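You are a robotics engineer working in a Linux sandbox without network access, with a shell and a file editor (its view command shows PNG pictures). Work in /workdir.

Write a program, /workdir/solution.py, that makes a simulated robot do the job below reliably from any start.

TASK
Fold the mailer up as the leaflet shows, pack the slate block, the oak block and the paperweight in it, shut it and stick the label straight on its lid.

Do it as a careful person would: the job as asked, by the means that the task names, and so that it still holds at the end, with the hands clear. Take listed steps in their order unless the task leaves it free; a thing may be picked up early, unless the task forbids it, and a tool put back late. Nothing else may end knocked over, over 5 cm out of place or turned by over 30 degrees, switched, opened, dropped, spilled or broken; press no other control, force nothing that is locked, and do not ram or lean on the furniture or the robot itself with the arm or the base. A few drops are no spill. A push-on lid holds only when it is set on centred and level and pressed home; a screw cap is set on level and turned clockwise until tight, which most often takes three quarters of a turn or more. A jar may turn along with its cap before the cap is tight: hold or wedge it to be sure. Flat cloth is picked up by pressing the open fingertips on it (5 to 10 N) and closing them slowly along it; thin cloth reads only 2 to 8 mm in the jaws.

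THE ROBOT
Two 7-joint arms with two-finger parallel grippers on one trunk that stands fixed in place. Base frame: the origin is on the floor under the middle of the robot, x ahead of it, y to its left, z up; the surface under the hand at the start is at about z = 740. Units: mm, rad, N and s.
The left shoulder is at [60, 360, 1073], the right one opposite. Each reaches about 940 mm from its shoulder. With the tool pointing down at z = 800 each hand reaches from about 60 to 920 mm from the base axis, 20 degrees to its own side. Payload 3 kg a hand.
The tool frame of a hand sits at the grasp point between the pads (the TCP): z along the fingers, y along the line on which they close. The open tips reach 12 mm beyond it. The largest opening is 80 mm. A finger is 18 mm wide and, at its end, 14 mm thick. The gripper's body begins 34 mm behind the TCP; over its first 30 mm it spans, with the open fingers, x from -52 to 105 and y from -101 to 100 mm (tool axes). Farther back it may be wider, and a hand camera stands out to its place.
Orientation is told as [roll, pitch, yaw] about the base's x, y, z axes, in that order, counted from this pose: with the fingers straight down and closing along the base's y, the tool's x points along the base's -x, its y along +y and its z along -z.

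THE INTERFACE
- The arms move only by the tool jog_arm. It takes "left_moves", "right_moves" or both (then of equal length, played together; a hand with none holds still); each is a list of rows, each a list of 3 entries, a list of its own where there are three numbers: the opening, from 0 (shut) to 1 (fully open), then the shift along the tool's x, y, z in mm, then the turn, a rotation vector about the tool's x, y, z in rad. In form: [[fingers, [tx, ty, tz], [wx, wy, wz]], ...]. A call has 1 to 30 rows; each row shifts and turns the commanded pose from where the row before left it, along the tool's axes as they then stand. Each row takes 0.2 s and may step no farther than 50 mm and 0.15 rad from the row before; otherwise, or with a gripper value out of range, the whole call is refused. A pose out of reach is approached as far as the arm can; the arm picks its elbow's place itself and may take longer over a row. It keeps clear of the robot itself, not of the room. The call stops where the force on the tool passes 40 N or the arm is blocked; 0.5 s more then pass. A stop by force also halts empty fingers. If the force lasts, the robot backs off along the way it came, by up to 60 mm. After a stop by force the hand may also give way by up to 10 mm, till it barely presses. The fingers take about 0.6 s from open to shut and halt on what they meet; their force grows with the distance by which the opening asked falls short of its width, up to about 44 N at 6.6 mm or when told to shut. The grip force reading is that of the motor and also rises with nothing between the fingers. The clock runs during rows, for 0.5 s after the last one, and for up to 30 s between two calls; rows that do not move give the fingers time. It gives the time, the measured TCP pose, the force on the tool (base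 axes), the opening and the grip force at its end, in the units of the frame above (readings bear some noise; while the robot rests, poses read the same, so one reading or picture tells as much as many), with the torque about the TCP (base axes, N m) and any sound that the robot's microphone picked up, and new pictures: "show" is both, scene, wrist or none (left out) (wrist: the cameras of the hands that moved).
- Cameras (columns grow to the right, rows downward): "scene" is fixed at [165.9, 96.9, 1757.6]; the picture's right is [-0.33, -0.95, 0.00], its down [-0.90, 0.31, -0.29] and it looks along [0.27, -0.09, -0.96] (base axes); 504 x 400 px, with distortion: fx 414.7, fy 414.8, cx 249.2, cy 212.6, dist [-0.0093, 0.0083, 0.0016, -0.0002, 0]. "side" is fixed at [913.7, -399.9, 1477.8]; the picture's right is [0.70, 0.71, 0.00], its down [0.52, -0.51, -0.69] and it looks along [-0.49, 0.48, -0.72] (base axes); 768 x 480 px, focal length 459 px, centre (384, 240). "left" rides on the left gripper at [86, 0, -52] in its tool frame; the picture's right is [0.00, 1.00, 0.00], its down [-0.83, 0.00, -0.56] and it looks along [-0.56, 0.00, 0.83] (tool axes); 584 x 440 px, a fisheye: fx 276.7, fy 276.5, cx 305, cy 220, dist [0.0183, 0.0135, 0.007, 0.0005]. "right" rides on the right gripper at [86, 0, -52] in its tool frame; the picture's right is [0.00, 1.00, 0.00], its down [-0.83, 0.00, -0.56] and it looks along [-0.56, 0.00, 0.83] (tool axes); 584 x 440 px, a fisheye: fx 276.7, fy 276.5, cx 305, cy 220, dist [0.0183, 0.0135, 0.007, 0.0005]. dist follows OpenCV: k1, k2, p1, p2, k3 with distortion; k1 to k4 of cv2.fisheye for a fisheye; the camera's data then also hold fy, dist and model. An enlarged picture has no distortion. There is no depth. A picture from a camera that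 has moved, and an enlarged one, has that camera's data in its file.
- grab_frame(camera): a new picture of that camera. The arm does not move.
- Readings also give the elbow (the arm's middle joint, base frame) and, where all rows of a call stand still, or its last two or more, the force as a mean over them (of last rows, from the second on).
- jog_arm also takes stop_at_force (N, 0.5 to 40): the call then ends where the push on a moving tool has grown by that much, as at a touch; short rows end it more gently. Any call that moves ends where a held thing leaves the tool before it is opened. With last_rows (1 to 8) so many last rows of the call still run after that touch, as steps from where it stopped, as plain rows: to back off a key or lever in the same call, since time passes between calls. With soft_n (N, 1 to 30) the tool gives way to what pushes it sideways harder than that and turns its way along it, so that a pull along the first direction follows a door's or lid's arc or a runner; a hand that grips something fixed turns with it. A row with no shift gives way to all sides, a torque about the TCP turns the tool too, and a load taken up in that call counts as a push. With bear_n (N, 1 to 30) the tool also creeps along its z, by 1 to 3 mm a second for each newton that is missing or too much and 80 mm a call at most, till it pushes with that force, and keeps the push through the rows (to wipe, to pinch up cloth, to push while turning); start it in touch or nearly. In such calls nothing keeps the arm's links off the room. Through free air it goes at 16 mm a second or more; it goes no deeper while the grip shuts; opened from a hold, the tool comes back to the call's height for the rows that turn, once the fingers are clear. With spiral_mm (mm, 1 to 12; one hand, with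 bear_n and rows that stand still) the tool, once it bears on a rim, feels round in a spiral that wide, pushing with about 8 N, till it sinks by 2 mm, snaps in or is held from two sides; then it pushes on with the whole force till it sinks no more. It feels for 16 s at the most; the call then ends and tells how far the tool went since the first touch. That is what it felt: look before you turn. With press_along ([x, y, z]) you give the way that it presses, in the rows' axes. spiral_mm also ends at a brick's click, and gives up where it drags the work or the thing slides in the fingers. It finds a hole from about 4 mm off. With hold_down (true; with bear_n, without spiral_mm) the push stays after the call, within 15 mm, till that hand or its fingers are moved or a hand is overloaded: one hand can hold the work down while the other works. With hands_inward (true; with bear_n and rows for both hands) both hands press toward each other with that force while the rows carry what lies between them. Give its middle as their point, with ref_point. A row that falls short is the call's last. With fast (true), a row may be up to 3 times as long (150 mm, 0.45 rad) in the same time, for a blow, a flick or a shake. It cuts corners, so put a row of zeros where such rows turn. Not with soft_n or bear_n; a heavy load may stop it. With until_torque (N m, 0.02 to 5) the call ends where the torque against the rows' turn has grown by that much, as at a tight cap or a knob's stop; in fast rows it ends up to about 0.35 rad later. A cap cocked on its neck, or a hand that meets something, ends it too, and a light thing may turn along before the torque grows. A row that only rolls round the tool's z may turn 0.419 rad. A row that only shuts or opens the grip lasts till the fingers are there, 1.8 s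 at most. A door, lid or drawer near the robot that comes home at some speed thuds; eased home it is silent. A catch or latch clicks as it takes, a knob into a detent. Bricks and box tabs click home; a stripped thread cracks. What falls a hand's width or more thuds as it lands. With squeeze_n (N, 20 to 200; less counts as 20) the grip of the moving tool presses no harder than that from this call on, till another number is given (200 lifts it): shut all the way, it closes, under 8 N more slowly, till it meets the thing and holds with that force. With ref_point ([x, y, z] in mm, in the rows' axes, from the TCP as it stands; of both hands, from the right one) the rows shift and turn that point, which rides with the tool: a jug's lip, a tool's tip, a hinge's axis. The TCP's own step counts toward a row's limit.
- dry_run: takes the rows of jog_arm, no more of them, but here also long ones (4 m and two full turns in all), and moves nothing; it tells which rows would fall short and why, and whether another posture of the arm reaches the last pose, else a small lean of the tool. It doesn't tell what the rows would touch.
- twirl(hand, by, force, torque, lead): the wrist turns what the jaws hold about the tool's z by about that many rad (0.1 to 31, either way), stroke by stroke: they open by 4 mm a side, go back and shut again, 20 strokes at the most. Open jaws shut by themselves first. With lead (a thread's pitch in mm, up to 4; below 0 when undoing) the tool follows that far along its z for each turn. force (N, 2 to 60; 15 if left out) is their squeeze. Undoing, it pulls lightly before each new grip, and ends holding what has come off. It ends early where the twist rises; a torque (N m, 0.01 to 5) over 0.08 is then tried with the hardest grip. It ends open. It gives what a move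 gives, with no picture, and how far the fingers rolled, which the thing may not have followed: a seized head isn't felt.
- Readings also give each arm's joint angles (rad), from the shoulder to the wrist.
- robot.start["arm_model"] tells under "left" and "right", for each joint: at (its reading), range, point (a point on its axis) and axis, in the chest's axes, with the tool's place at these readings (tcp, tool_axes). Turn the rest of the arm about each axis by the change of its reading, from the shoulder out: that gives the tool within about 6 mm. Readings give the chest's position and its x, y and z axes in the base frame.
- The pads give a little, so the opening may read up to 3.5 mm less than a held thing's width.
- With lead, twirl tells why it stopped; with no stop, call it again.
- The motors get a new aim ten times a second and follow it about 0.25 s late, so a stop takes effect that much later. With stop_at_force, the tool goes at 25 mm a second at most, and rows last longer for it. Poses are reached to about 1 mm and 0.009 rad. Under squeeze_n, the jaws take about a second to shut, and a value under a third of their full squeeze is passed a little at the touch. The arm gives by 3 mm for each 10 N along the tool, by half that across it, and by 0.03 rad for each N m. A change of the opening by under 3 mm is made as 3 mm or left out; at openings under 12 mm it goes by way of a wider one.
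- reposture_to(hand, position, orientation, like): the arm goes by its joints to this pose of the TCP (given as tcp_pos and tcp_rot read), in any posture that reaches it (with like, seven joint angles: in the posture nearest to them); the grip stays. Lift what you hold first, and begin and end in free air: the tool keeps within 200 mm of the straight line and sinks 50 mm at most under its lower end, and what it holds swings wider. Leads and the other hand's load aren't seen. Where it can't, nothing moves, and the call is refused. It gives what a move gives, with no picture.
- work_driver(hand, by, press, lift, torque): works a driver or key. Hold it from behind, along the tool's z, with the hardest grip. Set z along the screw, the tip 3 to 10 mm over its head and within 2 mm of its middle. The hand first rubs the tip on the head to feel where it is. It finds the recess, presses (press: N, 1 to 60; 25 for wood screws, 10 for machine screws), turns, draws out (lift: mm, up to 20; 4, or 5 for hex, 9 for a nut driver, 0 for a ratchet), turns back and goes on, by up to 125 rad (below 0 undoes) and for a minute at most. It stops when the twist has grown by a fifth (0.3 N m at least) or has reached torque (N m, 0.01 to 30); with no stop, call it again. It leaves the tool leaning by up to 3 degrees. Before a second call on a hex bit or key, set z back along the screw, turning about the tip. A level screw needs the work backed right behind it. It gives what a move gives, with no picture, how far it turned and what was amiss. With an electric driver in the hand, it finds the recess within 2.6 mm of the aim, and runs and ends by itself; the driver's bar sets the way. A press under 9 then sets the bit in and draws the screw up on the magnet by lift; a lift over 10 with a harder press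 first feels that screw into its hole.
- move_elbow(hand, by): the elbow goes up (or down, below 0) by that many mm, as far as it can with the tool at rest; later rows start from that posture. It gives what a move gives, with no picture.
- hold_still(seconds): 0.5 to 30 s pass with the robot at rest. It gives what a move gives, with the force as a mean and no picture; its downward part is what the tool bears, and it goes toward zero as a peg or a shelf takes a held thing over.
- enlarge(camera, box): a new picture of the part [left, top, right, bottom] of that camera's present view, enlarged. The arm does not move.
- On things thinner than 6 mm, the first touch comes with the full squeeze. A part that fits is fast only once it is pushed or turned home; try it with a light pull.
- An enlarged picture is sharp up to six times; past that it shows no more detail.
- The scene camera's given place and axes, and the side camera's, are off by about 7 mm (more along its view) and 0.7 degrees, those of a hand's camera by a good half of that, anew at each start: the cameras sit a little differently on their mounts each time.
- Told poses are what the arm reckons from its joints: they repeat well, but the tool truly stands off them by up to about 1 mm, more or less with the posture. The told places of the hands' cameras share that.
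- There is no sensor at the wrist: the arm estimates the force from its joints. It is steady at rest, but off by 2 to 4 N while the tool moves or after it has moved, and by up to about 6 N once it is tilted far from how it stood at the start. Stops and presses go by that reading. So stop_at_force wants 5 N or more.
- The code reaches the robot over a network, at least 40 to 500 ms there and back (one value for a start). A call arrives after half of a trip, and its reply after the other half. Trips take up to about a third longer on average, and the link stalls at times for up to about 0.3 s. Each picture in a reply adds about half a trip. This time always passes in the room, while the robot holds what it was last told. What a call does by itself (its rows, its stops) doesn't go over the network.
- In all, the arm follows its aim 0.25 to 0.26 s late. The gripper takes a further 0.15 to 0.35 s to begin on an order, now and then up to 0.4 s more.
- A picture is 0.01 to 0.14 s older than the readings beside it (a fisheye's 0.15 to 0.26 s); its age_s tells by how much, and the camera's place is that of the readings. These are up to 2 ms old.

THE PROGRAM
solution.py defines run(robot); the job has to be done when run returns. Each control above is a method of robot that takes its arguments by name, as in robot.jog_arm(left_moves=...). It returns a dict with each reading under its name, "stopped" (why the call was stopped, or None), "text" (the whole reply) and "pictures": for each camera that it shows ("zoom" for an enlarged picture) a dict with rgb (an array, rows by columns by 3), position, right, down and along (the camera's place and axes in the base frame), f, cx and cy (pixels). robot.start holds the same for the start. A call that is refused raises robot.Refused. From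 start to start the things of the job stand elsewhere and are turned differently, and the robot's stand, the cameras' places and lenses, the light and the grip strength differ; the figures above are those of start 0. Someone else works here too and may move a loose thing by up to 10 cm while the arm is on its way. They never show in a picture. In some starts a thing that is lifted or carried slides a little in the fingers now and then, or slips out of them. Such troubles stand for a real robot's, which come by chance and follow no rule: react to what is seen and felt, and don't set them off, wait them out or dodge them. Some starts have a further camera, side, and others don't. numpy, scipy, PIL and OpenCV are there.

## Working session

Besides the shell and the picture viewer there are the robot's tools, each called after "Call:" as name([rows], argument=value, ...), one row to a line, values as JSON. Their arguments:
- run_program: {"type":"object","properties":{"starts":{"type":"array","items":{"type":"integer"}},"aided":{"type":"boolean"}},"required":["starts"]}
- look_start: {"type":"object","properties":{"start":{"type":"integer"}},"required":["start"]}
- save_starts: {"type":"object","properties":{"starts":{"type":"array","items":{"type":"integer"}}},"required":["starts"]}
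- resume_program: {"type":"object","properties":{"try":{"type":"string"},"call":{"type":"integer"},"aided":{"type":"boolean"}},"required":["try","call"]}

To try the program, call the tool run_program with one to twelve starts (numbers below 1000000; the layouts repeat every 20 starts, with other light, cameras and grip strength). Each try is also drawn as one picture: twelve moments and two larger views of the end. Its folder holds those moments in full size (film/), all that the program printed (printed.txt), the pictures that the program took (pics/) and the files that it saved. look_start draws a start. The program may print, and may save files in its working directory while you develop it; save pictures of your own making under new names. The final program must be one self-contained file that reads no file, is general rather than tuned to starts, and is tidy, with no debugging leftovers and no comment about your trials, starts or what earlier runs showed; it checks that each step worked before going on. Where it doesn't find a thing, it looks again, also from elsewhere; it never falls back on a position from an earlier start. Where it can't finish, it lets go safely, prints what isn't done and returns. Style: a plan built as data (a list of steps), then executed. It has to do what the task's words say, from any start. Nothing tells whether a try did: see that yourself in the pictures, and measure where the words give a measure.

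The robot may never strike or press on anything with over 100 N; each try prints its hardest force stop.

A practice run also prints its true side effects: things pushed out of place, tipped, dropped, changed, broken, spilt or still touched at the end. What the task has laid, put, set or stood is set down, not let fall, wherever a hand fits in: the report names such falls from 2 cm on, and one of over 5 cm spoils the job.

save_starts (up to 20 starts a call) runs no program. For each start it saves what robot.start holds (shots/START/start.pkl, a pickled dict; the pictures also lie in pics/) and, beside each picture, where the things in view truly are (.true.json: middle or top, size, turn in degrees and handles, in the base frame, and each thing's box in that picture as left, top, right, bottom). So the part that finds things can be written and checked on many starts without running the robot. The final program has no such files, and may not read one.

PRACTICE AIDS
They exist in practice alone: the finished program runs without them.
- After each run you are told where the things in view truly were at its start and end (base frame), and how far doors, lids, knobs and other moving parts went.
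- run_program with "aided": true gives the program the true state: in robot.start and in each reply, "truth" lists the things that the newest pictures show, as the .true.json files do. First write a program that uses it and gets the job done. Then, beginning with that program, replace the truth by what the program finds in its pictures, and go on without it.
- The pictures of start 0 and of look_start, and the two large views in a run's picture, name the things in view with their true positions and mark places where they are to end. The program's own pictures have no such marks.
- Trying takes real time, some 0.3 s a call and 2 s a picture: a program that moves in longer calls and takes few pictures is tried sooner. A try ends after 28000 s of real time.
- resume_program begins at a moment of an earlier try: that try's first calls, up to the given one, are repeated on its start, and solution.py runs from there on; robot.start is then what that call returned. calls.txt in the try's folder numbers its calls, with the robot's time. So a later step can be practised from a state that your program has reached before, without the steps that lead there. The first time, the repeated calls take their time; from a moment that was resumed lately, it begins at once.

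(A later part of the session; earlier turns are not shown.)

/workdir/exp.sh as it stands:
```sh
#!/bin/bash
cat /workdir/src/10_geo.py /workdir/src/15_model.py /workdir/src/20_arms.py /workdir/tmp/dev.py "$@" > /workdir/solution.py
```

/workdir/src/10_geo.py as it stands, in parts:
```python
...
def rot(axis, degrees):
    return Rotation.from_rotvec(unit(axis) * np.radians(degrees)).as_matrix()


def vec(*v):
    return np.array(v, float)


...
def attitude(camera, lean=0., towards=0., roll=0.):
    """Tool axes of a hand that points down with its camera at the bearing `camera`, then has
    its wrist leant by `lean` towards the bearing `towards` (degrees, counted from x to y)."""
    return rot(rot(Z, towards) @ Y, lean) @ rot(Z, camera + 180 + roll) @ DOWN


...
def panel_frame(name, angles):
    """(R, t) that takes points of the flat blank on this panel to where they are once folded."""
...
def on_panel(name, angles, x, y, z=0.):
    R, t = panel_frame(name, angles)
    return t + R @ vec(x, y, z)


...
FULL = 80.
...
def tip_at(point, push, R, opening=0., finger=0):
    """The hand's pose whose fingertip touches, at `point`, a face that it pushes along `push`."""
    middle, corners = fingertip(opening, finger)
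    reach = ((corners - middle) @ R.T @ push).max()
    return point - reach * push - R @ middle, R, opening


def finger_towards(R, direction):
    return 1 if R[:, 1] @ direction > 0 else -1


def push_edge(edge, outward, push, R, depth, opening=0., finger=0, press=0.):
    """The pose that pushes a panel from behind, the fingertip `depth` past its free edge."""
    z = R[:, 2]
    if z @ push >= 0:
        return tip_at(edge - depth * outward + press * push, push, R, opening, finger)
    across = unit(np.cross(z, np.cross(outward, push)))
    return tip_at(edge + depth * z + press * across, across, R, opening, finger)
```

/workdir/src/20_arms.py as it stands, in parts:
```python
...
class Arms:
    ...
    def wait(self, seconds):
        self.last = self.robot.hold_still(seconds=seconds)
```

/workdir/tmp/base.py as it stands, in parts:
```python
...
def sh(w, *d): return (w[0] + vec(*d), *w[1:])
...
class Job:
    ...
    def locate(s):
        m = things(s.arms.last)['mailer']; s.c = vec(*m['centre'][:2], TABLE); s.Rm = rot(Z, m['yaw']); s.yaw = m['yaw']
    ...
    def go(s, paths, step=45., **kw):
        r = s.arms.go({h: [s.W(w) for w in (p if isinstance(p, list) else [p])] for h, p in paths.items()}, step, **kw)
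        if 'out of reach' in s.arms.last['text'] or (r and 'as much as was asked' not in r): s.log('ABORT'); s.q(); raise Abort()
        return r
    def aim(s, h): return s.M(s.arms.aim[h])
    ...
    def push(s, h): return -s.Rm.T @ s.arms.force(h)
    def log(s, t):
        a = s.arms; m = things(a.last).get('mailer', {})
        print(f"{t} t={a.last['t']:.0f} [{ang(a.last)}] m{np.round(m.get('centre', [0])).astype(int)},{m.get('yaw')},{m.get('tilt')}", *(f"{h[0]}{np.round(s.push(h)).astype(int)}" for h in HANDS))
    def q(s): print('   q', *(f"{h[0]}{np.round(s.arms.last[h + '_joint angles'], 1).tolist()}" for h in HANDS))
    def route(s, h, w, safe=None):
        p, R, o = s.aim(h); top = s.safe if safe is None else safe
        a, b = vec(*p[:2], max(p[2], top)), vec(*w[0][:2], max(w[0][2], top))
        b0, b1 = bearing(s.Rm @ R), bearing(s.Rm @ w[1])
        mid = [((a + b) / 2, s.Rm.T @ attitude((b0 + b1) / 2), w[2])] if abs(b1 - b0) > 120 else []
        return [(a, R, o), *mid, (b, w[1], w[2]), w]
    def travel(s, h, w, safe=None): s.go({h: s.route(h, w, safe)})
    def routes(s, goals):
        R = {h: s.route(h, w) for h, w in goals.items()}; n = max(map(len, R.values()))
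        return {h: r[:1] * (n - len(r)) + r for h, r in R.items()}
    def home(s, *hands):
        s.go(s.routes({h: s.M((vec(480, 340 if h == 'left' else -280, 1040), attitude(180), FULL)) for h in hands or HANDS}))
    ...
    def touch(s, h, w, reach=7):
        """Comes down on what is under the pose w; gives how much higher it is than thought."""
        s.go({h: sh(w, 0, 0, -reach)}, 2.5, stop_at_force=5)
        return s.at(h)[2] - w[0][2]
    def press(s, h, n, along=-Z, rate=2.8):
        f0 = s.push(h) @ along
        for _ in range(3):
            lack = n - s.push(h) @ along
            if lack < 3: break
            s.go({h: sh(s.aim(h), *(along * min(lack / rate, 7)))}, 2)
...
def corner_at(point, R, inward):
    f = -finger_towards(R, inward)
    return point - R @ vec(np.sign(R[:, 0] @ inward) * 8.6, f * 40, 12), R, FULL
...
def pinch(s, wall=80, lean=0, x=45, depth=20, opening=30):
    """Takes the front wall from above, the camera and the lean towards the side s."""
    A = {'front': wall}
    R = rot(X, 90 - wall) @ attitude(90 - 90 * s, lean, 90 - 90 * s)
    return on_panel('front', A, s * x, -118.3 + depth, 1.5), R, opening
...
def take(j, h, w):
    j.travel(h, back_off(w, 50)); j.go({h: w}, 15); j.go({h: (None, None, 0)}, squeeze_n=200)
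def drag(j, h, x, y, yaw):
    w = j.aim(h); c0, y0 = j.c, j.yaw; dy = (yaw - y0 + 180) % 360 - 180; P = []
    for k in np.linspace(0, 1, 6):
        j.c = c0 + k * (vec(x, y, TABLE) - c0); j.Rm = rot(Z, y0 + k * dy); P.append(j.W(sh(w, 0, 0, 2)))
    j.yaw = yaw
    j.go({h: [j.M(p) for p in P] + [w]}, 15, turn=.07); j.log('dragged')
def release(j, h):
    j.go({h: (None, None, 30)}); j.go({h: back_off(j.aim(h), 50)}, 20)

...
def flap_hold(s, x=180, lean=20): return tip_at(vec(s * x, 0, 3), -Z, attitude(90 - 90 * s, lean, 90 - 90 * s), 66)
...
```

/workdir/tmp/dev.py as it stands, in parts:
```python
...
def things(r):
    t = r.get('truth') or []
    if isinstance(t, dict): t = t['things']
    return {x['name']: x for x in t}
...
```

```bash
cd /workdir; ls pics start0/pics runs | head -80; cat chk.py; cat vis0.py; cat tmp/layouts.py; cat tmp/m.py; cat tmp/k2.py
```

```text
pics:

runs:
002_start6
003_start18
004_start8
005_start8
006_start8
007_start16
008_start16
009_start16
010_start16
011_start16
012_start16
013_start16
014_start16
015_start16
016_start16
017_start16
018_start16
019_start16
020_start16
021_start8
022_start9
023_start8
024_start8
025_start8
026_start8
027_start13
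027_start15
027_start7
028_start3
029_start8
030_start8
031_start8
032_start8
033_start8
034_start8

start0/pics:
000_left.json
000_left.png
000_right.json
000_right.png
000_scene.json
000_scene.png
000_side.json
000_side.png
"""offline clearance checker: hand (convex parts) against the mailer's panels and the other hand"""
import numpy as np, cv2
from scipy.spatial import ConvexHull
exec(open('/workdir/src/10_geo.py').read())
np.set_printoptions(precision=1, suppress=True, linewidth=200)
def box(x0,x1,y0,y1,z0,z1): return [(x,y,z) for x in (x0,x1) for y in (y0,y1) for z in (z0,z1)]
def cyl(r,z0,z1): return [(r*np.cos(a),r*np.sin(a),z) for a in np.arange(12)*np.pi/6 for z in (z0,z1)]
def parts(w):
    P={}
    for f in (1,-1):
        P['f%+d'%f]=[(x,f*y,12) for x in (-8.7,8.7) for y in (w/2,w/2+14)]+[(x,f*y,-36) for x in (-10.5,10.5) for y in (w/2,w/2+26)]
    P['body']=box(-19,19,-101,101,-34,-50)+box(-21,21,-101,101,-60,-95)+cyl(32,-92,-108)
    P['bb']=box(-52,-20,-17,17,-44,-82)
    P['cam']=[(x,y,z) for x,z in ((76,-56),(97,-42),(110,-62),(90,-77)) for y in (-13,13)]
    P['strut']=[(x,y,z) for x,z in ((85,-66),(95,-76),(30,-100),(35,-110)) for y in (-8,8)]
    P['wrist']=cyl(46,-108,-215)
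    return {k:np.array(v,float) for k,v in P.items()}
_c={}
def hulls(w):
    w=round(w)
    if w not in _c:
        H={}
        for k,v in parts(w).items():
            h=ConvexHull(v); e=np.unique(h.equations.round(5),axis=0); pts=[]
            for s in h.simplices:
                for i in range(3):
                    a,b=v[s[i]],v[s[(i+1)%3]]; pts.append(a+(b-a)*np.linspace(0,1,2+int(np.linalg.norm(b-a)/6))[:,None])
            H[k]=(e,np.unique(np.vstack(pts).round(1),axis=0))
        _c[w]=H
    return _c[w]
def samples(o):
    o=np.array(o,float); pts=[]
    for a,b in zip(o,np.roll(o,-1,0)): pts.append(a+(b-a)*np.linspace(0,1,2+int(np.linalg.norm(b-a)/2))[:,None])
    g=np.array([(x,y) for x in np.arange(o[:,0].min(),o[:,0].max(),4) for y in np.arange(o[:,1].min(),o[:,1].max(),4) if cv2.pointPolygonTest(o.astype(np.float32),(float(x),float(y)),False)>0])
    p=np.vstack(pts+[g]); return np.vstack([np.c_[p,np.full(len(p),z)] for z in (0,3)])
S={n:samples(v[3]) for n,v in PANELS.items()}
def nm(n): return n if isinstance(n,str) else n[0]+'+-'[n[1]<0]
def clear(pose,angles,other=None,lift=0):
    p,R,w=pose; D={}
    for n,s in S.items():
        Rp,t=panel_frame(n,angles); q=(s@Rp.T+t+lift*Z-p)@R
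        for k,(e,_) in hulls(w).items(): D[k,nm(n)]=(q@e[:,:3].T+e[:,3]).max(1).min()
    for k,v in parts(w).items(): D[k,'table']=(v@R.T+p)[:,2].min()
    if other is not None:
        p2,R2,w2=other
        for k2,(_,pts) in hulls(w2).items():
            q=(pts@R2.T+p2-p)@R
            for k,(e,_) in hulls(w).items(): D[k,'H.'+k2]=(q@e[:,:3].T+e[:,3]).max(1).min()
    return D
def show(tag,pose,angles,other=None,lim=12,n=5,lift=0):
    D=clear(pose,angles,other,lift)
    L=sorted((v,k) for k,v in D.items() if v<(lim+25 if k[1][:2]=='H.' else lim))[:n]
    print(tag,pose[0],' '.join(f'{k[0]}/{k[1]}:{v:.0f}' for v,k in L))
import numpy as np, cv2, pickle, json, glob
def project(c, P):
    """base-frame points -> pixels of picture c, and whether they lie ahead of it"""
    Q = (np.asarray(P, float) - np.asarray(c['position'], float)) @ np.array([c['right'], c['down'], c['along']], float).T
    z = np.maximum(Q[..., 2], 1e-6); x = Q[..., 0] / z; y = Q[..., 1] / z
    d = c.get('dist'); ok = Q[..., 2] > 1
    if d is not None and len(d):
        r2 = x * x + y * y
        if 'fish' in str(c.get('model')):
            r = np.sqrt(r2) + 1e-12; t = np.arctan(r)
            k = t * (1 + d[0] * t**2 + d[1] * t**4 + d[2] * t**6 + d[3] * t**8) / r
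            x, y = x * k, y * k; ok &= t < 1.2
        else:
            k = 1 + d[0] * r2 + d[1] * r2**2 + d[4] * r2**3; ok &= r2 < 1.5
            x, y = x * k + 2 * d[2] * x * y + d[3] * (r2 + 2 * x * x), y * k + d[2] * (r2 + 2 * y * y) + 2 * d[3] * x * y
    return np.stack([c['f'] * x + c['cx'], c.get('fy', c['f']) * y + c['cy']], -1), ok
def top(c, z=740, xr=(150, 1000), yr=(-500, 650), res=2.):
    xs = np.arange(xr[1], xr[0], -res); ys = np.arange(yr[1], yr[0], -res)
    P = np.stack(np.broadcast_arrays(xs[:, None], ys[None, :], np.float64(z)), -1)
    uv, ok = project(c, P); uv[~ok] = -10
    return cv2.remap(c['rgb'], uv[..., 0].astype(np.float32), uv[..., 1].astype(np.float32), cv2.INTER_LINEAR)
def load(s): return pickle.load(open(f'/workdir/shots/{s}/start.pkl', 'rb'))
def loadpic(p):
    c = json.load(open(p[:-4] + '.json')); c['rgb'] = cv2.imread(p)[..., ::-1].copy(); return c
def truth(s):
    T = {}
    for f in glob.glob(f'/workdir/shots/{s}/pics/*.true.json'):
        for t in json.load(open(f))['things']: T[t['name']] = t
    return T
LAY = [(357.0, 135.0, -65.0), (612.0, 166.0, 177.0), (471.0, 0.0, -68.0), (644.0, 215.0, -35.0), (358.0, 77.0, -74.0), (543.0, 164.0, -99.0), (562.0, 141.0, -55.0), (611.0, 207.0, -100.0), (555.0, 78.0, -90.0), (356.0, 194.0, -97.0), (387.0, 94.0, -128.0), (350.0, 243.0, -115.0), (484.0, 141.0, -129.0), (459.0, 174.0, 150.0), (364.0, 50.0, -78.0), (375.0, 118.0, -120.0), (525.0, 28.0, -2.0), (535.0, 118.0, -71.0), (523.0, 149.0, -88.0), (381.0, 53.0, -71.0)]
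EDGE = [250,350,350,350,250,350,350,450,350,200,250,200,350,300,250,250,300,300,400,250]
import sys,cv2,numpy as np,glob
# usage: m.py cols scale files...
cols=int(sys.argv[1]); sc=float(sys.argv[2]); fs=sys.argv[3:]
I=[cv2.imread(f) for f in fs]
h=max(i.shape[0] for i in I); w=max(i.shape[1] for i in I)
O=[]
for f,i in zip(fs,I):
    o=np.zeros((h,w,3),np.uint8); o[:i.shape[0],:i.shape[1]]=i
    o=cv2.resize(o,None,fx=sc,fy=sc,interpolation=cv2.INTER_AREA if sc<1 else cv2.INTER_CUBIC)
    cv2.putText(o,f.split('/')[-1][:-4],(3,14),0,0.45,(0,255,255),1); O.append(o)
while len(O)%cols: O.append(O[0]*0)
cv2.imwrite('/workdir/tmp/a.png',np.vstack([np.hstack(O[i:i+cols]) for i in range(0,len(O),cols)]))
import sys,pickle; sys.path.insert(0,'/workdir')
exec(open('src/10_geo.py').read()); exec(open('src/15_model.py').read()); exec(open('src/20_arms.py').read()); exec(open('tmp/dev.py').read()); exec(open('tmp/base.py').read().replace('- 56) % 360 + 56','+ 40) % 360 - 40')); exec(open('tmp/layouts.py').read())
from vis0 import load
class Rb: pass
def rehearse(j, legs):
    a=j.arms; keep=dict(a.aim); q={h:vec(*a.last[h+'_joint angles']) for h in HANDS}; out=[]
    for paths in legs:
        rows,aims=a.rows({h:[j.W(w) for w in p] for h,p in paths.items()},60,.2); G=[]
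        for i in range(len(next(iter(aims.values())))):
            for h in aims: q[h]=K[h].follow(q[h],*aims[h][i][:2])
            B={h:K[h].balls(q[h]) for h in HANDS}; al=np.vstack(list(B.values())); low=al[(abs(al[:,1])<300)&(al[:,2]<1100)]
            G.append((gap_between(*B.values()),min(K[h].slack(q[h]) for h in HANDS)*100,-(al[:,1]+al[:,3]).max(),(low[:,0]-low[:,3]).min() if len(low) else 999))
        for h in aims: a.aim[h]=aims[h][-1]
        out.append(np.min(G,0))
    a.aim=keep; return np.min(out,0)
for s in map(int,sys.argv[1:]):
    r=Rb(); r.start=load(s); x,y,yaw=LAY[s]; r.start['truth']=[{'name':'mailer','centre':[x,y,741],'yaw':yaw}]
    j=Job(r); K={h:Linkage(r.start,h) for h in HANDS}
    def E(al, pr, m): return corner_at(on_panel('front', {'front': al}, 78 * m, -118.3 + pr, 0), attitude(-90 + 25 * m), Y)
    def F(al, m, g, pr=None):
        R = attitude(-90 + m * g * np.interp(al, [90, 141], [25, 12]), 8, -90); A = {'front': al}; Rp, _ = panel_frame('front', A)
        x = 80 if g > 0 else np.interp(al, [40, 100], [35, 72])
        return push_edge(on_panel('front', A, m * x, -118.3), -Rp[:, 1], Rp[:, 2], R, np.interp(al, [8, 14, 40, 80], [5, 8, 8, 12]), FULL, finger_towards(R, -X * m), 2)
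    home={h: j.M((vec(480, 350 if h == 'left' else -300, 1000), attitude(180), FULL)) for h in HANDS}
    for h in HANDS:
        q=vec(*r.start[h+'_joint angles']); p=j.arms.aim[h][0]
        for k in range(1,6): q=K[h].follow(q,p+(j.W(home[h])[0]-p)*k/5,attitude(180))
        j.arms.last[h+'_joint angles']=q; j.arms.aim[h]=j.W(home[h])
    print(s,LAY[s])
    for L,H,m in pairs(j):
        f=lambda P:'%4d %3d %3d %3d'%tuple(abs(x) if i==2 else x for i,x in enumerate(rehearse(j,[j.routes({h:p[0] for h,p in P.items()}),P])))
        print(' ',L[0],'%2d'%m,'p1',' |'.join(f({L:[E(0,-10,m),E(40,10,m)],H:[floor_hold(30*m,d)]}) for d in (-25,0,25)),'  p2',' |'.join(f({L:[F(a,m,g) for a in (8,50,90,141)],H:[floor_hold(-40*m,d*m)]}) for g in (1,-1) for d in (0,25)))
```

View /workdir/start0/pics/000_side.png

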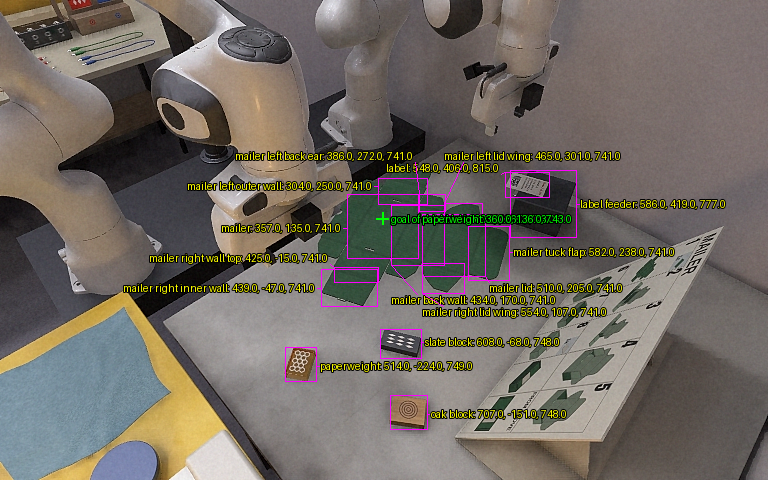

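```bash
cd /workdir; cat > tmp/e20.py <<'E'
def tuck1(j, L='left', H='right', m=-1, N=11):
    hold = tip_at(vec(10 * m, 150, 3), -Z, attitude(-90, 20, -90), FULL); R = attitude(90 - 25 * m)
    def E(al, pr): return corner_at(on_panel('tuck', {'tuck': al}, 42 * m, 280 - pr, 0), R, -Y)
    j.go(j.routes({L: sh(E(0, -7), 0, 0, 6), H: sh(hold, 0, 0, 6)})); j.q()
    dz = j.touch(L, E(0, -7)); j.go({L: sh(E(0, -7), 0, 0, dz + 3)})
    dh = j.touch(H, hold); j.press(H, 24)
    Q = lambda *a: sh(E(*a), 0, 0, dz + .4)
    j.go({L: [Q(0, -6), Q(0, -3)]}, 3); f0 = j.push(L); j.log(f'dz {dz:.1f} {dh:.1f}')
    pr = 5; j.go({L: Q(0, pr)}, 1.5); n = -(j.push(L) - f0)[1]; j.log(f'N={n:.1f}')
    pr = float(np.clip(pr + (N - n) / 1.5, 7, 16)); j.go({L: Q(0, pr)}, 1.5); j.log(f'pr={pr:.1f}')
    j.go({L: [Q(x, pr) for x in range(5, 36, 5)] + [sh(Q(45, 0), 0, -5, -6), sh(Q(58, 0), 0, -2, -12)]}, 6); j.log(58)
    j.go({L: [sh(Q(40, 0), 0, 0, -12), sh(Q(20, 0), 0, 8, -5), sh(Q(20, 0), 0, 8, 50)]}, 12); j.log('rest')
    j.go({H: sh(j.aim(H), 0, 0, 18)}, 4); j.locate()
def back3(j, L='left', H='right', s=1, top=138):
    hold = flap_hold(s, 175)
    def B(al, pr=1, k=1):
        R = attitude(-90, np.interp(al, [0, 30, 90, 130], [8, 12, 12, 5]), 90)
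        A = {'back': al, 'lid': k * np.interp(al, [0, 14, 40], [0, 11, 8]), 'tuck': 26 + k * np.interp(al, [0, 6, 14, 50], [0, 10, 14, 8])}; Rp, _ = panel_frame('tuck', A)
        return push_edge(on_panel('tuck', A, s * np.interp(al, [30, 100], [20, -35]), 280), Rp[:, 1], Rp[:, 2], R, np.interp(al, [0, 6], [22, 30]), 30, 0, pr)
    j.go(j.routes({L: sh(B(0, -10), 0, 0, 0), H: sh(hold, 0, 0, 6)})); j.q()
    j.touch(H, hold); j.press(H, 18)
    j.go({L: B(0)}, 6); j.log('pre')
    for al in (3, 6, 10, 14, 20, 30, 50, 70, 90, 110, 130):
        j.go({L: [B(al - min(al / 4, 7)), B(al)]}, 14); j.log(al)
    j.go({L: B(top)}, 8); j.arms.wait(8); j.log(top); j.q()
    j.go({L: [B(x) for x in range(130, 60, -10)] + [sh(B(65, 1, 0), 0, 25, 40)]}, 25); j.log('back done')
    j.go({H: sh(j.aim(H), 0, 0, 18)}, 4); j.locate(); j.safe = 270
def main(j):
    tuck1(j); j.home(); back3(j); j.home()
E
./exp.sh tmp/base.py tmp/e20.py; cat runs/034_start8/printed.txt | head -30
```

```text
   q l[-0.2, 1.1, 0.6, 1.4, -0.8, 0.9, -2.0] r[0.6, 0.8, 0.1, 1.7, -0.6, 0.4, 1.2]
dz 0.5 -0.5 t=100 [F=80] m[461  60 742],-90.0,0 l[1 2 1] r[ -7   5 -22]
N=6.7 t=102 [F=80] m[460  60 742],-90.0,0 l[ 0 -5  2] r[ -6   5 -22]
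pr=7.9 t=102 [F=80 K=2] m[460  59 742],-90.0,0 l[  0 -11   2] r[ -6   6 -21]
35 t=105 [F=80 K=33] m[460  59 742],-90.0,0 l[ 3 -9  0] r[ -5   6 -21]
rest t=107 [F=80 K=12] m[460  59 742],-90.0,0 l[3 3 0] r[ -5   6 -21]
NOTE 109.9 right hand out of reach, approached as far as the arm can: row 2 (row 2: the arm would meet the other arm; short by 14.0 mm and 0.0 rad)
ABORT t=110 [F=80 K=12] m[460  59 742],-90.0,0 l[3 3 0] r[-2 -1 -1]
   q l[-0.3, 1.2, 0.8, 1.4, -0.9, 1.0, -2.0] r[0.6, 0.8, 0.1, 1.7, -0.6, 0.5, 1.1]
```

Call:
resume_program(try="029_start8", call=39, aided=true)

```text
start 8: the program ran to its end; ended at 160 s after 34 calls; force stops 0; side effects: none; picture: runs/035_start8/film.png
truly, at the start (base frame, mm): mailer middle [555.0, 78.0, 741.0], turned -90.0 degrees; slate block middle [777.0, -94.0, 748.0], turned -9.0 degrees; mailer inside top [559.0, 78.0, 743.0], turned -90.0 degrees; oak block middle [777.0, -162.0, 748.0], turned 4.0 degrees; paperweight middle [607.0, -241.0, 749.0], turned -11.0 degrees; label middle [692.0, 383.0, 815.0], turned -107.0 degrees; mailer left front ear middle [473.0, 191.0, 741.0], turned to -0.0 degrees (shut 90.0, open 0.0); mailer left outer wall middle [556.0, 205.0, 741.0], turned to -0.0 degrees (shut 90.0, open 0.0); mailer left wall top middle [556.0, 242.0, 741.0], turned to -0.0 degrees (shut 90.0, open 0.0); mailer left inner wall middle [557.0, 278.0, 741.0], turned to -0.0 degrees (shut 90.0, open 0.0); mailer front wall middle [471.0, 78.0, 741.0], turned to 0.0 degrees (shut 90.0, open 0.0); mailer left back ear middle [640.0, 190.0, 741.0], turned to 0.0 degrees (shut 90.0, open 0.0); mailer back wall middle [640.0, 77.0, 741.0], turned to -0.0 degrees (shut 90.0, open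 0.0); mailer right inner wall middle [554.0, -122.0, 741.0], turned to -0.0 degrees (shut 90.0, open 0.0); mailer right wall top middle [554.0, -86.0, 741.0], turned to -0.0 degrees (shut 90.0, open 0.0); mailer right outer wall middle [554.0, -49.0, 741.0], turned to -0.0 degrees (shut 90.0, open 0.0)
truly, at the end (base frame, mm): mailer middle [457.0, 59.0, 742.0], turned -89.0 degrees; slate block middle [777.0, -94.0, 748.0], turned -9.0 degrees; mailer inside top [461.0, 60.0, 743.0], turned -89.0 degrees; oak block middle [777.0, -162.0, 748.0], turned 4.0 degrees; paperweight middle [607.0, -241.0, 749.0], turned -11.0 degrees; label middle [692.0, 383.0, 815.0], turned -107.0 degrees; polishing cloth middle [485.0, -504.0, 861.0], its own corners [[386.0, -397.0, 861.0], [375.0, -591.0, 861.0], [572.0, -604.0, 862.0], [583.0, -410.0, 862.0]], 100% lying open; mailer left inner wall middle [454.0, 259.0, 742.0], turned to 0.1 degrees (shut 90.0, open 0.0); mailer left wall top middle [455.0, 223.0, 742.0], turned to 0.0 degrees (shut 90.0, open 0.0); silver polish tin lid middle [655.0, -500.0, 879.0], turned -90.0 degrees; mailer left front ear middle [398.0, 171.0, 773.0], turned to -1.0 degrees (shut 90.0, open 0.0); silver polish tin middle [655.0, -500.0, 870.0], turned -90.0 degrees; mailer right inner wall middle [460.0, -140.0, 742.0], turned to 0.5 degrees (shut 90.0, open 0.0); mailer left outer wall middle [455.0, 186.0, 742.0], turned to -0.2 degrees (shut 90.0, open 0.0); mailer left back ear middle [539.0, 173.0, 742.0], turned to 0.5 degrees (shut 90.0, open 0.0); mailer right wall top middle [460.0, -104.0, 742.0], turned to -0.2 degrees (shut 90.0, open 0.0)
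truly, parts that move: mailer left front ear turns from 90 (shut) to 0 (open) degrees: -0 at the start, -1 to -0 on the way, -1 at the end; mailer left outer wall turns from 90 (shut) to 0 (open) degrees: -0 at the start, -0.3 to -0 on the way, -0.2 at the end; mailer left wall top turns from 90 (shut) to 0 (open) degrees: -0 at the start, -0 to -0 on the way, 0 at the end; mailer left inner wall turns from 90 (shut) to 0 (open) degrees: -0 at the start, -0 to 0.1 on the way, 0.1 at the end; mailer front wall turns from 90 (shut) to 0 (open) degrees: 0 at the start, 0 to 80 on the way, 80 at the end; mailer left back ear turns from 90 (shut) to 0 (open) degrees: 0 at the start, 0 to 0.5 on the way, 0.5 at the end; mailer back wall turns from 90 (shut) to 0 (open) degrees: -0 at the start, -0.8 to 14.7 on the way, -0.3 at the end; mailer right inner wall turns from 90 (shut) to 0 (open) degrees: -0 at the start, -0 to 0.7 on the way, 0.5 at the end
   q l[-0.0, 1.0, 0.4, 1.4, -0.5, 0.8, -2.1] r[0.6, 0.8, 0.0, 1.7, -0.7, 0.4, 1.3]
dz 0.2 -0.4 t=98 [F=80] m[460  60 742],-90.0,0 l[1 2 2] r[ -6   4 -22]
N=9.7 t=100 [F=80 K=2] m[460  59 742],-90.0,0 l[ 0 -7  2] r[ -6   5 -23]
pr=7.0 t=101 [F=80 K=2] m[460  59 742],-90.0,0 l[ 0 -8  2] r[ -4   5 -22]
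58 t=104 [F=80 K=8] m[460  59 742],-90.0,0 l[0 1 1] r[ -4   5 -22]
rest t=107 [F=80 K=8] m[460  59 742],-90.0,0 l[0 2 1] r[ -4   5 -22]
   q l[0.2, 1.3, 0.5, 0.8, -0.5, 1.2, 0.6] r[0.5, 0.4, 0.1, 2.4, 1.2, 0.3, -2.2]
pre t=122 [F=80 K=12] m[457  59 742],-89.0,0 l[ 4 -8  1] r[ -1   2 -17]
3 t=124 [F=80 K=30] m[457  59 742],-89.0,0 l[ 5 -8  0] r[ -1   3 -17]
6 t=125 [F=80 K=46 L=2] m[457  59 743],-89.0,1 l[ 3 -4  1] r[ -1   2 -17]
10 t=126 [B=2 K=52 L=8] m[457  59 742],-89.0,0 l[ 1 -1  0] r[ -1   2 -16]
14 t=128 [B=5 K=59 L=10] m[457  59 742],-89.0,0 l[ 4 -1  2] r[ -2   1 -16]
20 t=129 [B=9 K=59 L=12] m[457  59 742],-89.0,0 l[ 1 -1  0] r[ -1   2 -17]
30 t=130 [B=15 K=59 L=19] m[457  59 742],-89.0,0 l[1 1 1] r[ -2   2 -17]
50 t=132 [F=80 K=29 L=8] m[457  59 742],-89.0,0 l[1 0 3] r[ -1   1 -17]
70 t=134 [F=80 K=29 L=8] m[457  59 742],-89.0,0 l[2 2 1] r[ -1   1 -16]
90 t=136 [F=80] m[457  60 742],-89.0,0 l[2 1 2] r[ -1   2 -17]
110 t=138 [F=80] m[457  60 742],-89.0,0 l[2 3 0] r[  0   0 -15]
130 t=140 [F=80] m[457  60 742],-89.0,0 l[1 3 2] r[  0   0 -16]
138 t=150 [F=80] m[457  60 742],-89.0,0 l[2 3 2] r[  0   0 -16]
   q l[-0.3, 0.1, 1.0, 2.7, 0.0, 0.5, 0.7] r[0.4, 0.5, 0.1, 2.4, 1.3, 0.2, -2.2]
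back done t=154 [F=80 K=29 L=8] m[457  60 742],-89.0,0 l[3 2 4] r[  0   0 -16]
```

```bash
cd /workdir
cat > tmp/e21.py <<'E'
def tilt(w, deg, up):
    p = vec(0, -51.5, 1.5); Q = rot(X, deg)
    return p + Q @ (w[0] - p) + up * Z, Q @ w[1], 0
def tk(j):
    T = things(j.arms.last); return {n[7:]: np.round(t['centre']).astype(int).tolist() for n, t in T.items() if n in ('mailer tuck flap', 'mailer lid', 'mailer back wall')}
def main(j):
    w = pinch(1, x=30, depth=20); take(j, 'right', w); j.log('pinched')
    j.go({'left': j.route('left', (vec(-120, 230, 200), attitude(-90), FULL))})
    for d, up in ((0, 20), (5, 40), (10, 50), (15, 50), (20, 50), (25, 50), (30, 50), (35, 50)):
        j.go({'right': tilt(w, d, up)}, 10, turn=.04); j.log(f'{d} {up}'); print(tk(j), j.arms.last['right_ft_torque'])
    j.go({'right': [tilt(w, 10, 40), tilt(w, 0, 0)]}, 10, turn=.06); j.log('down'); release(j, 'right'); j.log('released')
E
./exp.sh tmp/base.py tmp/e21.py
```

```text
(no output)
```

Call:
resume_program(try="029_start8", call=39, aided=true)

```text
start 8: the program ran to its end; ended at 108 s after 15 calls; force stops 0; side effects: none; picture: runs/036_start8/film.png
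truly, at the start (base frame, mm): mailer middle [555.0, 78.0, 741.0], turned -90.0 degrees; slate block middle [777.0, -94.0, 748.0], turned -9.0 degrees; mailer inside top [559.0, 78.0, 743.0], turned -90.0 degrees; oak block middle [777.0, -162.0, 748.0], turned 4.0 degrees; paperweight middle [607.0, -241.0, 749.0], turned -11.0 degrees; label middle [692.0, 383.0, 815.0], turned -107.0 degrees; mailer left front ear middle [473.0, 191.0, 741.0], turned to -0.0 degrees (shut 90.0, open 0.0); mailer left outer wall middle [556.0, 205.0, 741.0], turned to -0.0 degrees (shut 90.0, open 0.0); mailer left wall top middle [556.0, 242.0, 741.0], turned to -0.0 degrees (shut 90.0, open 0.0); mailer left inner wall middle [557.0, 278.0, 741.0], turned to -0.0 degrees (shut 90.0, open 0.0); mailer front wall middle [471.0, 78.0, 741.0], turned to 0.0 degrees (shut 90.0, open 0.0); mailer left back ear middle [640.0, 190.0, 741.0], turned to 0.0 degrees (shut 90.0, open 0.0); mailer back wall middle [640.0, 77.0, 741.0], turned to -0.0 degrees (shut 90.0, open 0.0); mailer right inner wall middle [554.0, -122.0, 741.0], turned to -0.0 degrees (shut 90.0, open 0.0); mailer right wall top middle [554.0, -86.0, 741.0], turned to -0.0 degrees (shut 90.0, open 0.0); mailer right outer wall middle [554.0, -49.0, 741.0], turned to -0.0 degrees (shut 90.0, open 0.0)
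truly, at the end (base frame, mm): mailer middle [459.0, 59.0, 742.0], turned -90.0 degrees; slate block middle [777.0, -94.0, 748.0], turned -9.0 degrees; mailer inside top [463.0, 59.0, 743.0], turned -90.0 degrees; oak block middle [777.0, -162.0, 748.0], turned 4.0 degrees; paperweight middle [607.0, -241.0, 749.0], turned -11.0 degrees; label middle [692.0, 383.0, 815.0], turned -107.0 degrees; mailer front wall middle [402.0, 59.0, 774.0], turned to 79.7 degrees (shut 90.0, open 0.0); mailer right front ear middle [402.0, -53.0, 773.0], turned to -1.0 degrees (shut 90.0, open 0.0); mailer right outer wall middle [460.0, -68.0, 742.0], turned to 0.0 degrees (shut 90.0, open 0.0); mailer left front ear middle [402.0, 172.0, 773.0], turned to -1.0 degrees (shut 90.0, open 0.0); mailer right wall top middle [460.0, -104.0, 742.0], turned to -0.0 degrees (shut 90.0, open 0.0); mailer back wall middle [545.0, 60.0, 742.0], turned to -0.0 degrees (shut 90.0, open 0.0); mailer left outer wall middle [459.0, 186.0, 742.0], turned to 0.0 degrees (shut 90.0, open 0.0); mailer right back ear middle [543.0, -53.0, 742.0], turned to 0.1 degrees (shut 90.0, open 0.0); mailer right inner wall middle [460.0, -140.0, 742.0], turned to -0.0 degrees (shut 90.0, open 0.0); mailer left lid wing middle [627.0, 166.0, 742.0], turned to 0.0 degrees (shut 90.0, open 0.0)
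truly, parts that move: mailer left front ear turns from 90 (shut) to 0 (open) degrees: -0 at the start, -1 to -0 on the way, -1 at the end; mailer left outer wall turns from 90 (shut) to 0 (open) degrees: -0 at the start, -0 to -0 on the way, 0 at the end; mailer left wall top turns from 90 (shut) to 0 (open) degrees: -0 at the start, -0 to -0 on the way, -0 at the end; mailer left inner wall turns from 90 (shut) to 0 (open) degrees: -0 at the start, -0 to -0 on the way, -0 at the end; mailer front wall turns from 90 (shut) to 0 (open) degrees: 0 at the start, 0 to 80 on the way, 79.7 at the end; mailer left back ear turns from 90 (shut) to 0 (open) degrees: 0 at the start, 0 to 0 on the way, 0 at the end; mailer back wall turns from 90 (shut) to 0 (open) degrees: -0 at the start, -0.2 to 0.1 on the way, -0 at the end; mailer right inner wall turns from 90 (shut) to 0 (open) degrees: -0 at the start, -0 to -0 on the way, -0 at the end
pinched t=89 [F=80] m[460  60 742],-90.0,0 l[1 1 4] r[-1 -1 -1]
0 20 t=93 [F=76] m[459  60 758],-90.0,4 l[2 2 0] r[-1 -2  1]
{'back wall': [544, 60, 753]} [0.06, 0.24, 0.1]
5 40 t=94 [F=68] m[459  60 776],-90.0,7 l[2 1 0] r[ 0 -1  2]
{'back wall': [543, 60, 765]} [0.11, 0.25, 0.17]
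10 50 t=96 [F=62] m[458  60 783],-90.0,9 l[2 2 0] r[ 0 -2  1]
{'back wall': [543, 60, 770]} [0.08, 0.2, 0.02]
15 50 t=97 [F=57] m[458  60 784],-90.0,9 l[2 2 0] r[ 0 -2  0]
{'back wall': [543, 60, 771]} [0.18, 0.41, 0.12]
20 50 t=98 [F=52] m[458  59 783],-90.0,9 l[2 1 0] r[-1 -2 -1]
{'back wall': [542, 59, 770]} [0.19, 0.23, 0.18]
25 50 t=100 [F=48] m[458  60 784],-90.0,7 l[2 1 0] r[-2 -1 -1]
{'back wall': [542, 60, 773]} [0.34, 0.17, 0.35]
30 50 t=101 [F=47] m[458  59 788],-90.0,3 l[2 2 0] r[-2 -2 -1]
{'back wall': [543, 59, 783]} [0.37, 0.48, 0.25]
35 50 t=102 [F=47] m[458  59 791],-90.0,1 l[2 2 0] r[ 0 -2 -2]
{'back wall': [543, 60, 792], 'tuck flap': [706, 60, 795]} [0.14, 0.55, 0.14]
down t=105 [F=80] m[459  60 742],-90.0,0 l[2 3 0] r[ 0 -2 -2]
released t=108 [F=80] m[459  59 742],-90.0,0 l[1 3 0] r[-1 -1  0]
```

```bash
cd /workdir
cat > tmp/e22.py <<'E'
def tilt(w, deg, up):
    p = vec(0, -51.5, 1.5); Q = rot(X, deg)
    return p + Q @ (w[0] - p) + up * Z, Q @ w[1], 0
def rod(al, k=1, out=0, s=-1):
    R = attitude(-90, np.interp(al, [15, 60], [56, 40]), 90 - 90 * s); A = {'back': al, 'lid': k * 9, 'tuck': k * 2}
    e = on_panel('tuck', A, s * (77.5 + out), 245)
    return e - R @ vec(8.7, finger_towards(R, s * X) * 40, -10), R, FULL
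def back4(j, L='left', H='right', s=1):
    w = pinch(1, x=30, depth=20); take(j, H, w); j.log('pinched')
    j.go({H: [tilt(w, 5, 30), tilt(w, 41, 40)]}, 15, turn=.08); j.log('tilted'); print(things(j.arms.last).get('mailer tuck flap', {}).get('centre'))
    j.go({L: j.route(L, sh(rod(13, 0, 75), 0, 0, 0), 170)}); j.q()
    j.go({L: rod(13, 0)}, 15); j.log('under')
    j.go({H: [tilt(w, 25, 25), tilt(w, 0, 0)]}, 15, turn=.08); j.log('down'); release(j, H); j.log('released')
    hold = tip_at(vec(45, 0, 3), -Z, attitude(-90, 14, 90), 50)
    j.travel(H, sh(hold, 0, 0, 25), 110); j.go({H: sh(hold, 0, 0, 6)}, 6); j.touch(H, hold); j.press(H, 16); j.log('held')
    for al in (16, 25, 40, 55, 66):
        j.go({L: [rod(al - 3), rod(al)]}, 15); j.log(al)
    j.q()
    j.go({L: [rod(50, .6), rod(35, .2), rod(22, 0), rod(22, 0, 70)]}, 25); j.log('rest')
    j.go({H: sh(j.aim(H), 0, 0, 18)}, 4); j.locate()
def back5(j, L='left', H='right', s=1, top=138):
    hold = flap_hold(s, 175)
    def B(al, pr=1, k=None):
        R = attitude(-90, np.interp(al, [30, 90, 130], [12, 12, 5]), 90)
        k = np.interp(al, [30, 65], [0, 1]) if k is None else k
        A = {'back': al, 'lid': k * 8, 'tuck': k * 3}; Rp, _ = panel_frame('tuck', A)
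        return push_edge(on_panel('tuck', A, s * np.interp(al, [50, 100], [10, -35]), 280), Rp[:, 1], Rp[:, 2], R, 26, 30, 0, pr)
    j.safe = 215
    j.go(j.routes({L: B(29, -15), H: sh(hold, 0, 0, 6)})); j.q()
    j.touch(H, hold); j.press(H, 18)
    j.go({L: B(30)}, 6); j.log('pre')
    for al in (40, 50, 70, 90, 110, 130):
        j.go({L: [B(al - 7), B(al)]}, 18); j.log(al)
    j.go({L: B(top)}, 8); j.arms.wait(8); j.log(top); j.q()
    j.go({L: [B(x) for x in range(130, 60, -10)] + [sh(B(65, 1, 0), 0, 25, 40)]}, 25); j.log('back done')
    j.go({H: sh(j.aim(H), 0, 0, 18)}, 4); j.locate(); j.safe = 270
def main(j):
    back4(j); back5(j); j.home()
E
./exp.sh tmp/base.py tmp/e22.py
```

```text
(no output)
```

Call:
resume_program(try="029_start8", call=39, aided=true)

```text
start 8: the program ran to its end; ended at 95 s after 5 calls; force stops 1, the hardest at 40 N; side effects: gift mailer front is still touched; picture: runs/037_start8/film.png
truly, at the start (base frame, mm): mailer middle [555.0, 78.0, 741.0], turned -90.0 degrees; slate block middle [777.0, -94.0, 748.0], turned -9.0 degrees; mailer inside top [559.0, 78.0, 743.0], turned -90.0 degrees; oak block middle [777.0, -162.0, 748.0], turned 4.0 degrees; paperweight middle [607.0, -241.0, 749.0], turned -11.0 degrees; label middle [692.0, 383.0, 815.0], turned -107.0 degrees; mailer left front ear middle [473.0, 191.0, 741.0], turned to -0.0 degrees (shut 90.0, open 0.0); mailer left outer wall middle [556.0, 205.0, 741.0], turned to -0.0 degrees (shut 90.0, open 0.0); mailer left wall top middle [556.0, 242.0, 741.0], turned to -0.0 degrees (shut 90.0, open 0.0); mailer left inner wall middle [557.0, 278.0, 741.0], turned to -0.0 degrees (shut 90.0, open 0.0); mailer front wall middle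 [471.0, 78.0, 741.0], turned to 0.0 degrees (shut 90.0, open 0.0); mailer left back ear middle [640.0, 190.0, 741.0], turned to 0.0 degrees (shut 90.0, open 0.0); mailer back wall middle [640.0, 77.0, 741.0], turned to -0.0 degrees (shut 90.0, open 0.0); mailer right inner wall middle [554.0, -122.0, 741.0], turned to -0.0 degrees (shut 90.0, open 0.0); mailer right wall top middle [554.0, -86.0, 741.0], turned to -0.0 degrees (shut 90.0, open 0.0); mailer right outer wall middle [554.0, -49.0, 741.0], turned to -0.0 degrees (shut 90.0, open 0.0)
truly, at the end (base frame, mm): mailer middle [459.0, 60.0, 786.0], turned -90.0 degrees; slate block middle [777.0, -94.0, 748.0], turned -9.0 degrees; mailer inside top [463.0, 60.0, 788.0], turned -90.0 degrees; oak block middle [777.0, -162.0, 748.0], turned 4.0 degrees; paperweight middle [607.0, -241.0, 749.0], turned -11.0 degrees; label middle [692.0, 384.0, 815.0], turned -107.0 degrees; mailer front wall middle [382.0, 60.0, 802.0], turned to 45.9 degrees (shut 90.0, open 0.0); mailer right front ear middle [383.0, -53.0, 801.0], turned to -1.0 degrees (shut 90.0, open 0.0); mailer left lid wing middle [626.0, 167.0, 804.0], turned to 0.0 degrees (shut 90.0, open 0.0); mailer tuck flap middle [706.0, 60.0, 812.0], turned to -0.0 degrees (shut 90.0, open 0.0); mailer right outer wall middle [459.0, -67.0, 786.0], turned to 0.1 degrees (shut 90.0, open 0.0); mailer left front ear middle [383.0, 172.0, 801.0], turned to -1.0 degrees (shut 90.0, open 0.0); mailer lid middle [627.0, 60.0, 804.0], turned to 0.1 degrees (shut 90.0, open 0.0); mailer right wall top middle [459.0, -104.0, 787.0], turned to -0.0 degrees (shut 90.0, open 0.0); mailer left back ear middle [542.0, 172.0, 795.0], turned to 0.0 degrees (shut 90.0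, open 0.0); mailer back wall middle [544.0, 60.0, 795.0], turned to -0.2 degrees (shut 90.0, open 0.0)
truly, parts that move: mailer left front ear turns from 90 (shut) to 0 (open) degrees: -0 at the start, -1 to -0 on the way, -1 at the end; mailer left outer wall turns from 90 (shut) to 0 (open) degrees: -0 at the start, -0 to -0 on the way, 0 at the end; mailer left wall top turns from 90 (shut) to 0 (open) degrees: -0 at the start, -0 to -0 on the way, -0 at the end; mailer left inner wall turns from 90 (shut) to 0 (open) degrees: -0 at the start, -0 to -0 on the way, -0 at the end; mailer front wall turns from 90 (shut) to 0 (open) degrees: 0 at the start, 0 to 80 on the way, 45.9 at the end; mailer left back ear turns from 90 (shut) to 0 (open) degrees: 0 at the start, 0 to 0 on the way, 0 at the end; mailer back wall turns from 90 (shut) to 0 (open) degrees: -0 at the start, -0.2 to -0 on the way, -0.2 at the end; mailer right inner wall turns from 90 (shut) to 0 (open) degrees: -0 at the start, -0 to -0 on the way, -0 at the end
pinched t=89 [F=80] m[460  60 742],-90.0,0 l[1 3 2] r[-1 -1 -1]
tilted t=92 [F=46] m[459  60 787],-90.0,7 l[2 2 1] r[-2  0 -1]
None
STOP 95.0 stopped in row 11 (left hand): the force on the tool passed its limit at 40 N (the readings are from after the stop); the commanded pose is now the measured one
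ABORT t=95 [F=46] m[459  60 786],-90.0,6 l[0 3 0] r[-2  1 -1]
   q l[0.0, 0.7, 0.0, 1.7, 1.2, 1.1, -0.8] r[1.1, 0.4, -0.1, 2.4, -1.8, 0.7, 1.1]
```

```bash
cd /workdir; ls runs/037_start8/film runs/037_start8; tail -3 runs/037_start8/calls.txt | cut -c1-300
```

```text
runs/037_start8:
calls.txt
film
film.png
printed.txt
qlog.pkl
solution.py

runs/037_start8/film:
00_79s.png
01_79s.png
02_86s.png
03_86s.png
04_86s.png
05_86s.png
06_92s.png
07_92s.png
08_92s.png
09_92s.png
10_95s.png
11_95s.png
42 89.3 s jog_arm
43 92.0 s jog_arm
44 95.0 s jog_arm
```

View /workdir/runs/037_start8/film.png

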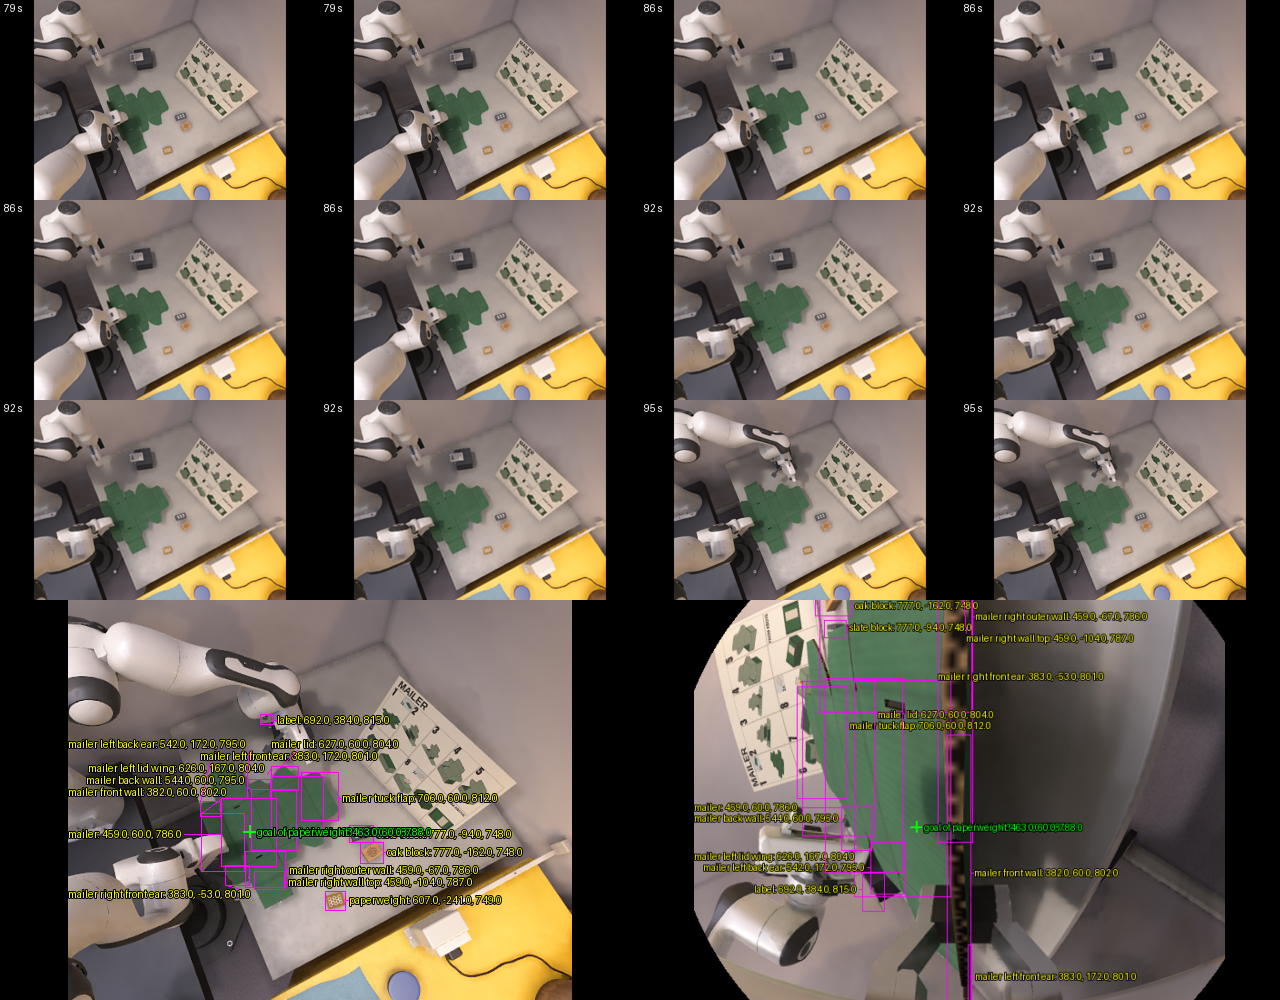

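```bash
cd /workdir; python3 - <<'E'
s=open('tmp/e22.py').read()
s=s.replace("j.log('pinched')\n","j.log('pinched'); drag(j, H, 460, 0, -90)\n").replace("rod(13, 0, 75)","rod(13, 0, 55)")
open('tmp/e22.py','w').write(s)
E
./exp.sh tmp/base.py tmp/e22.py
```

```text
(no output)
```

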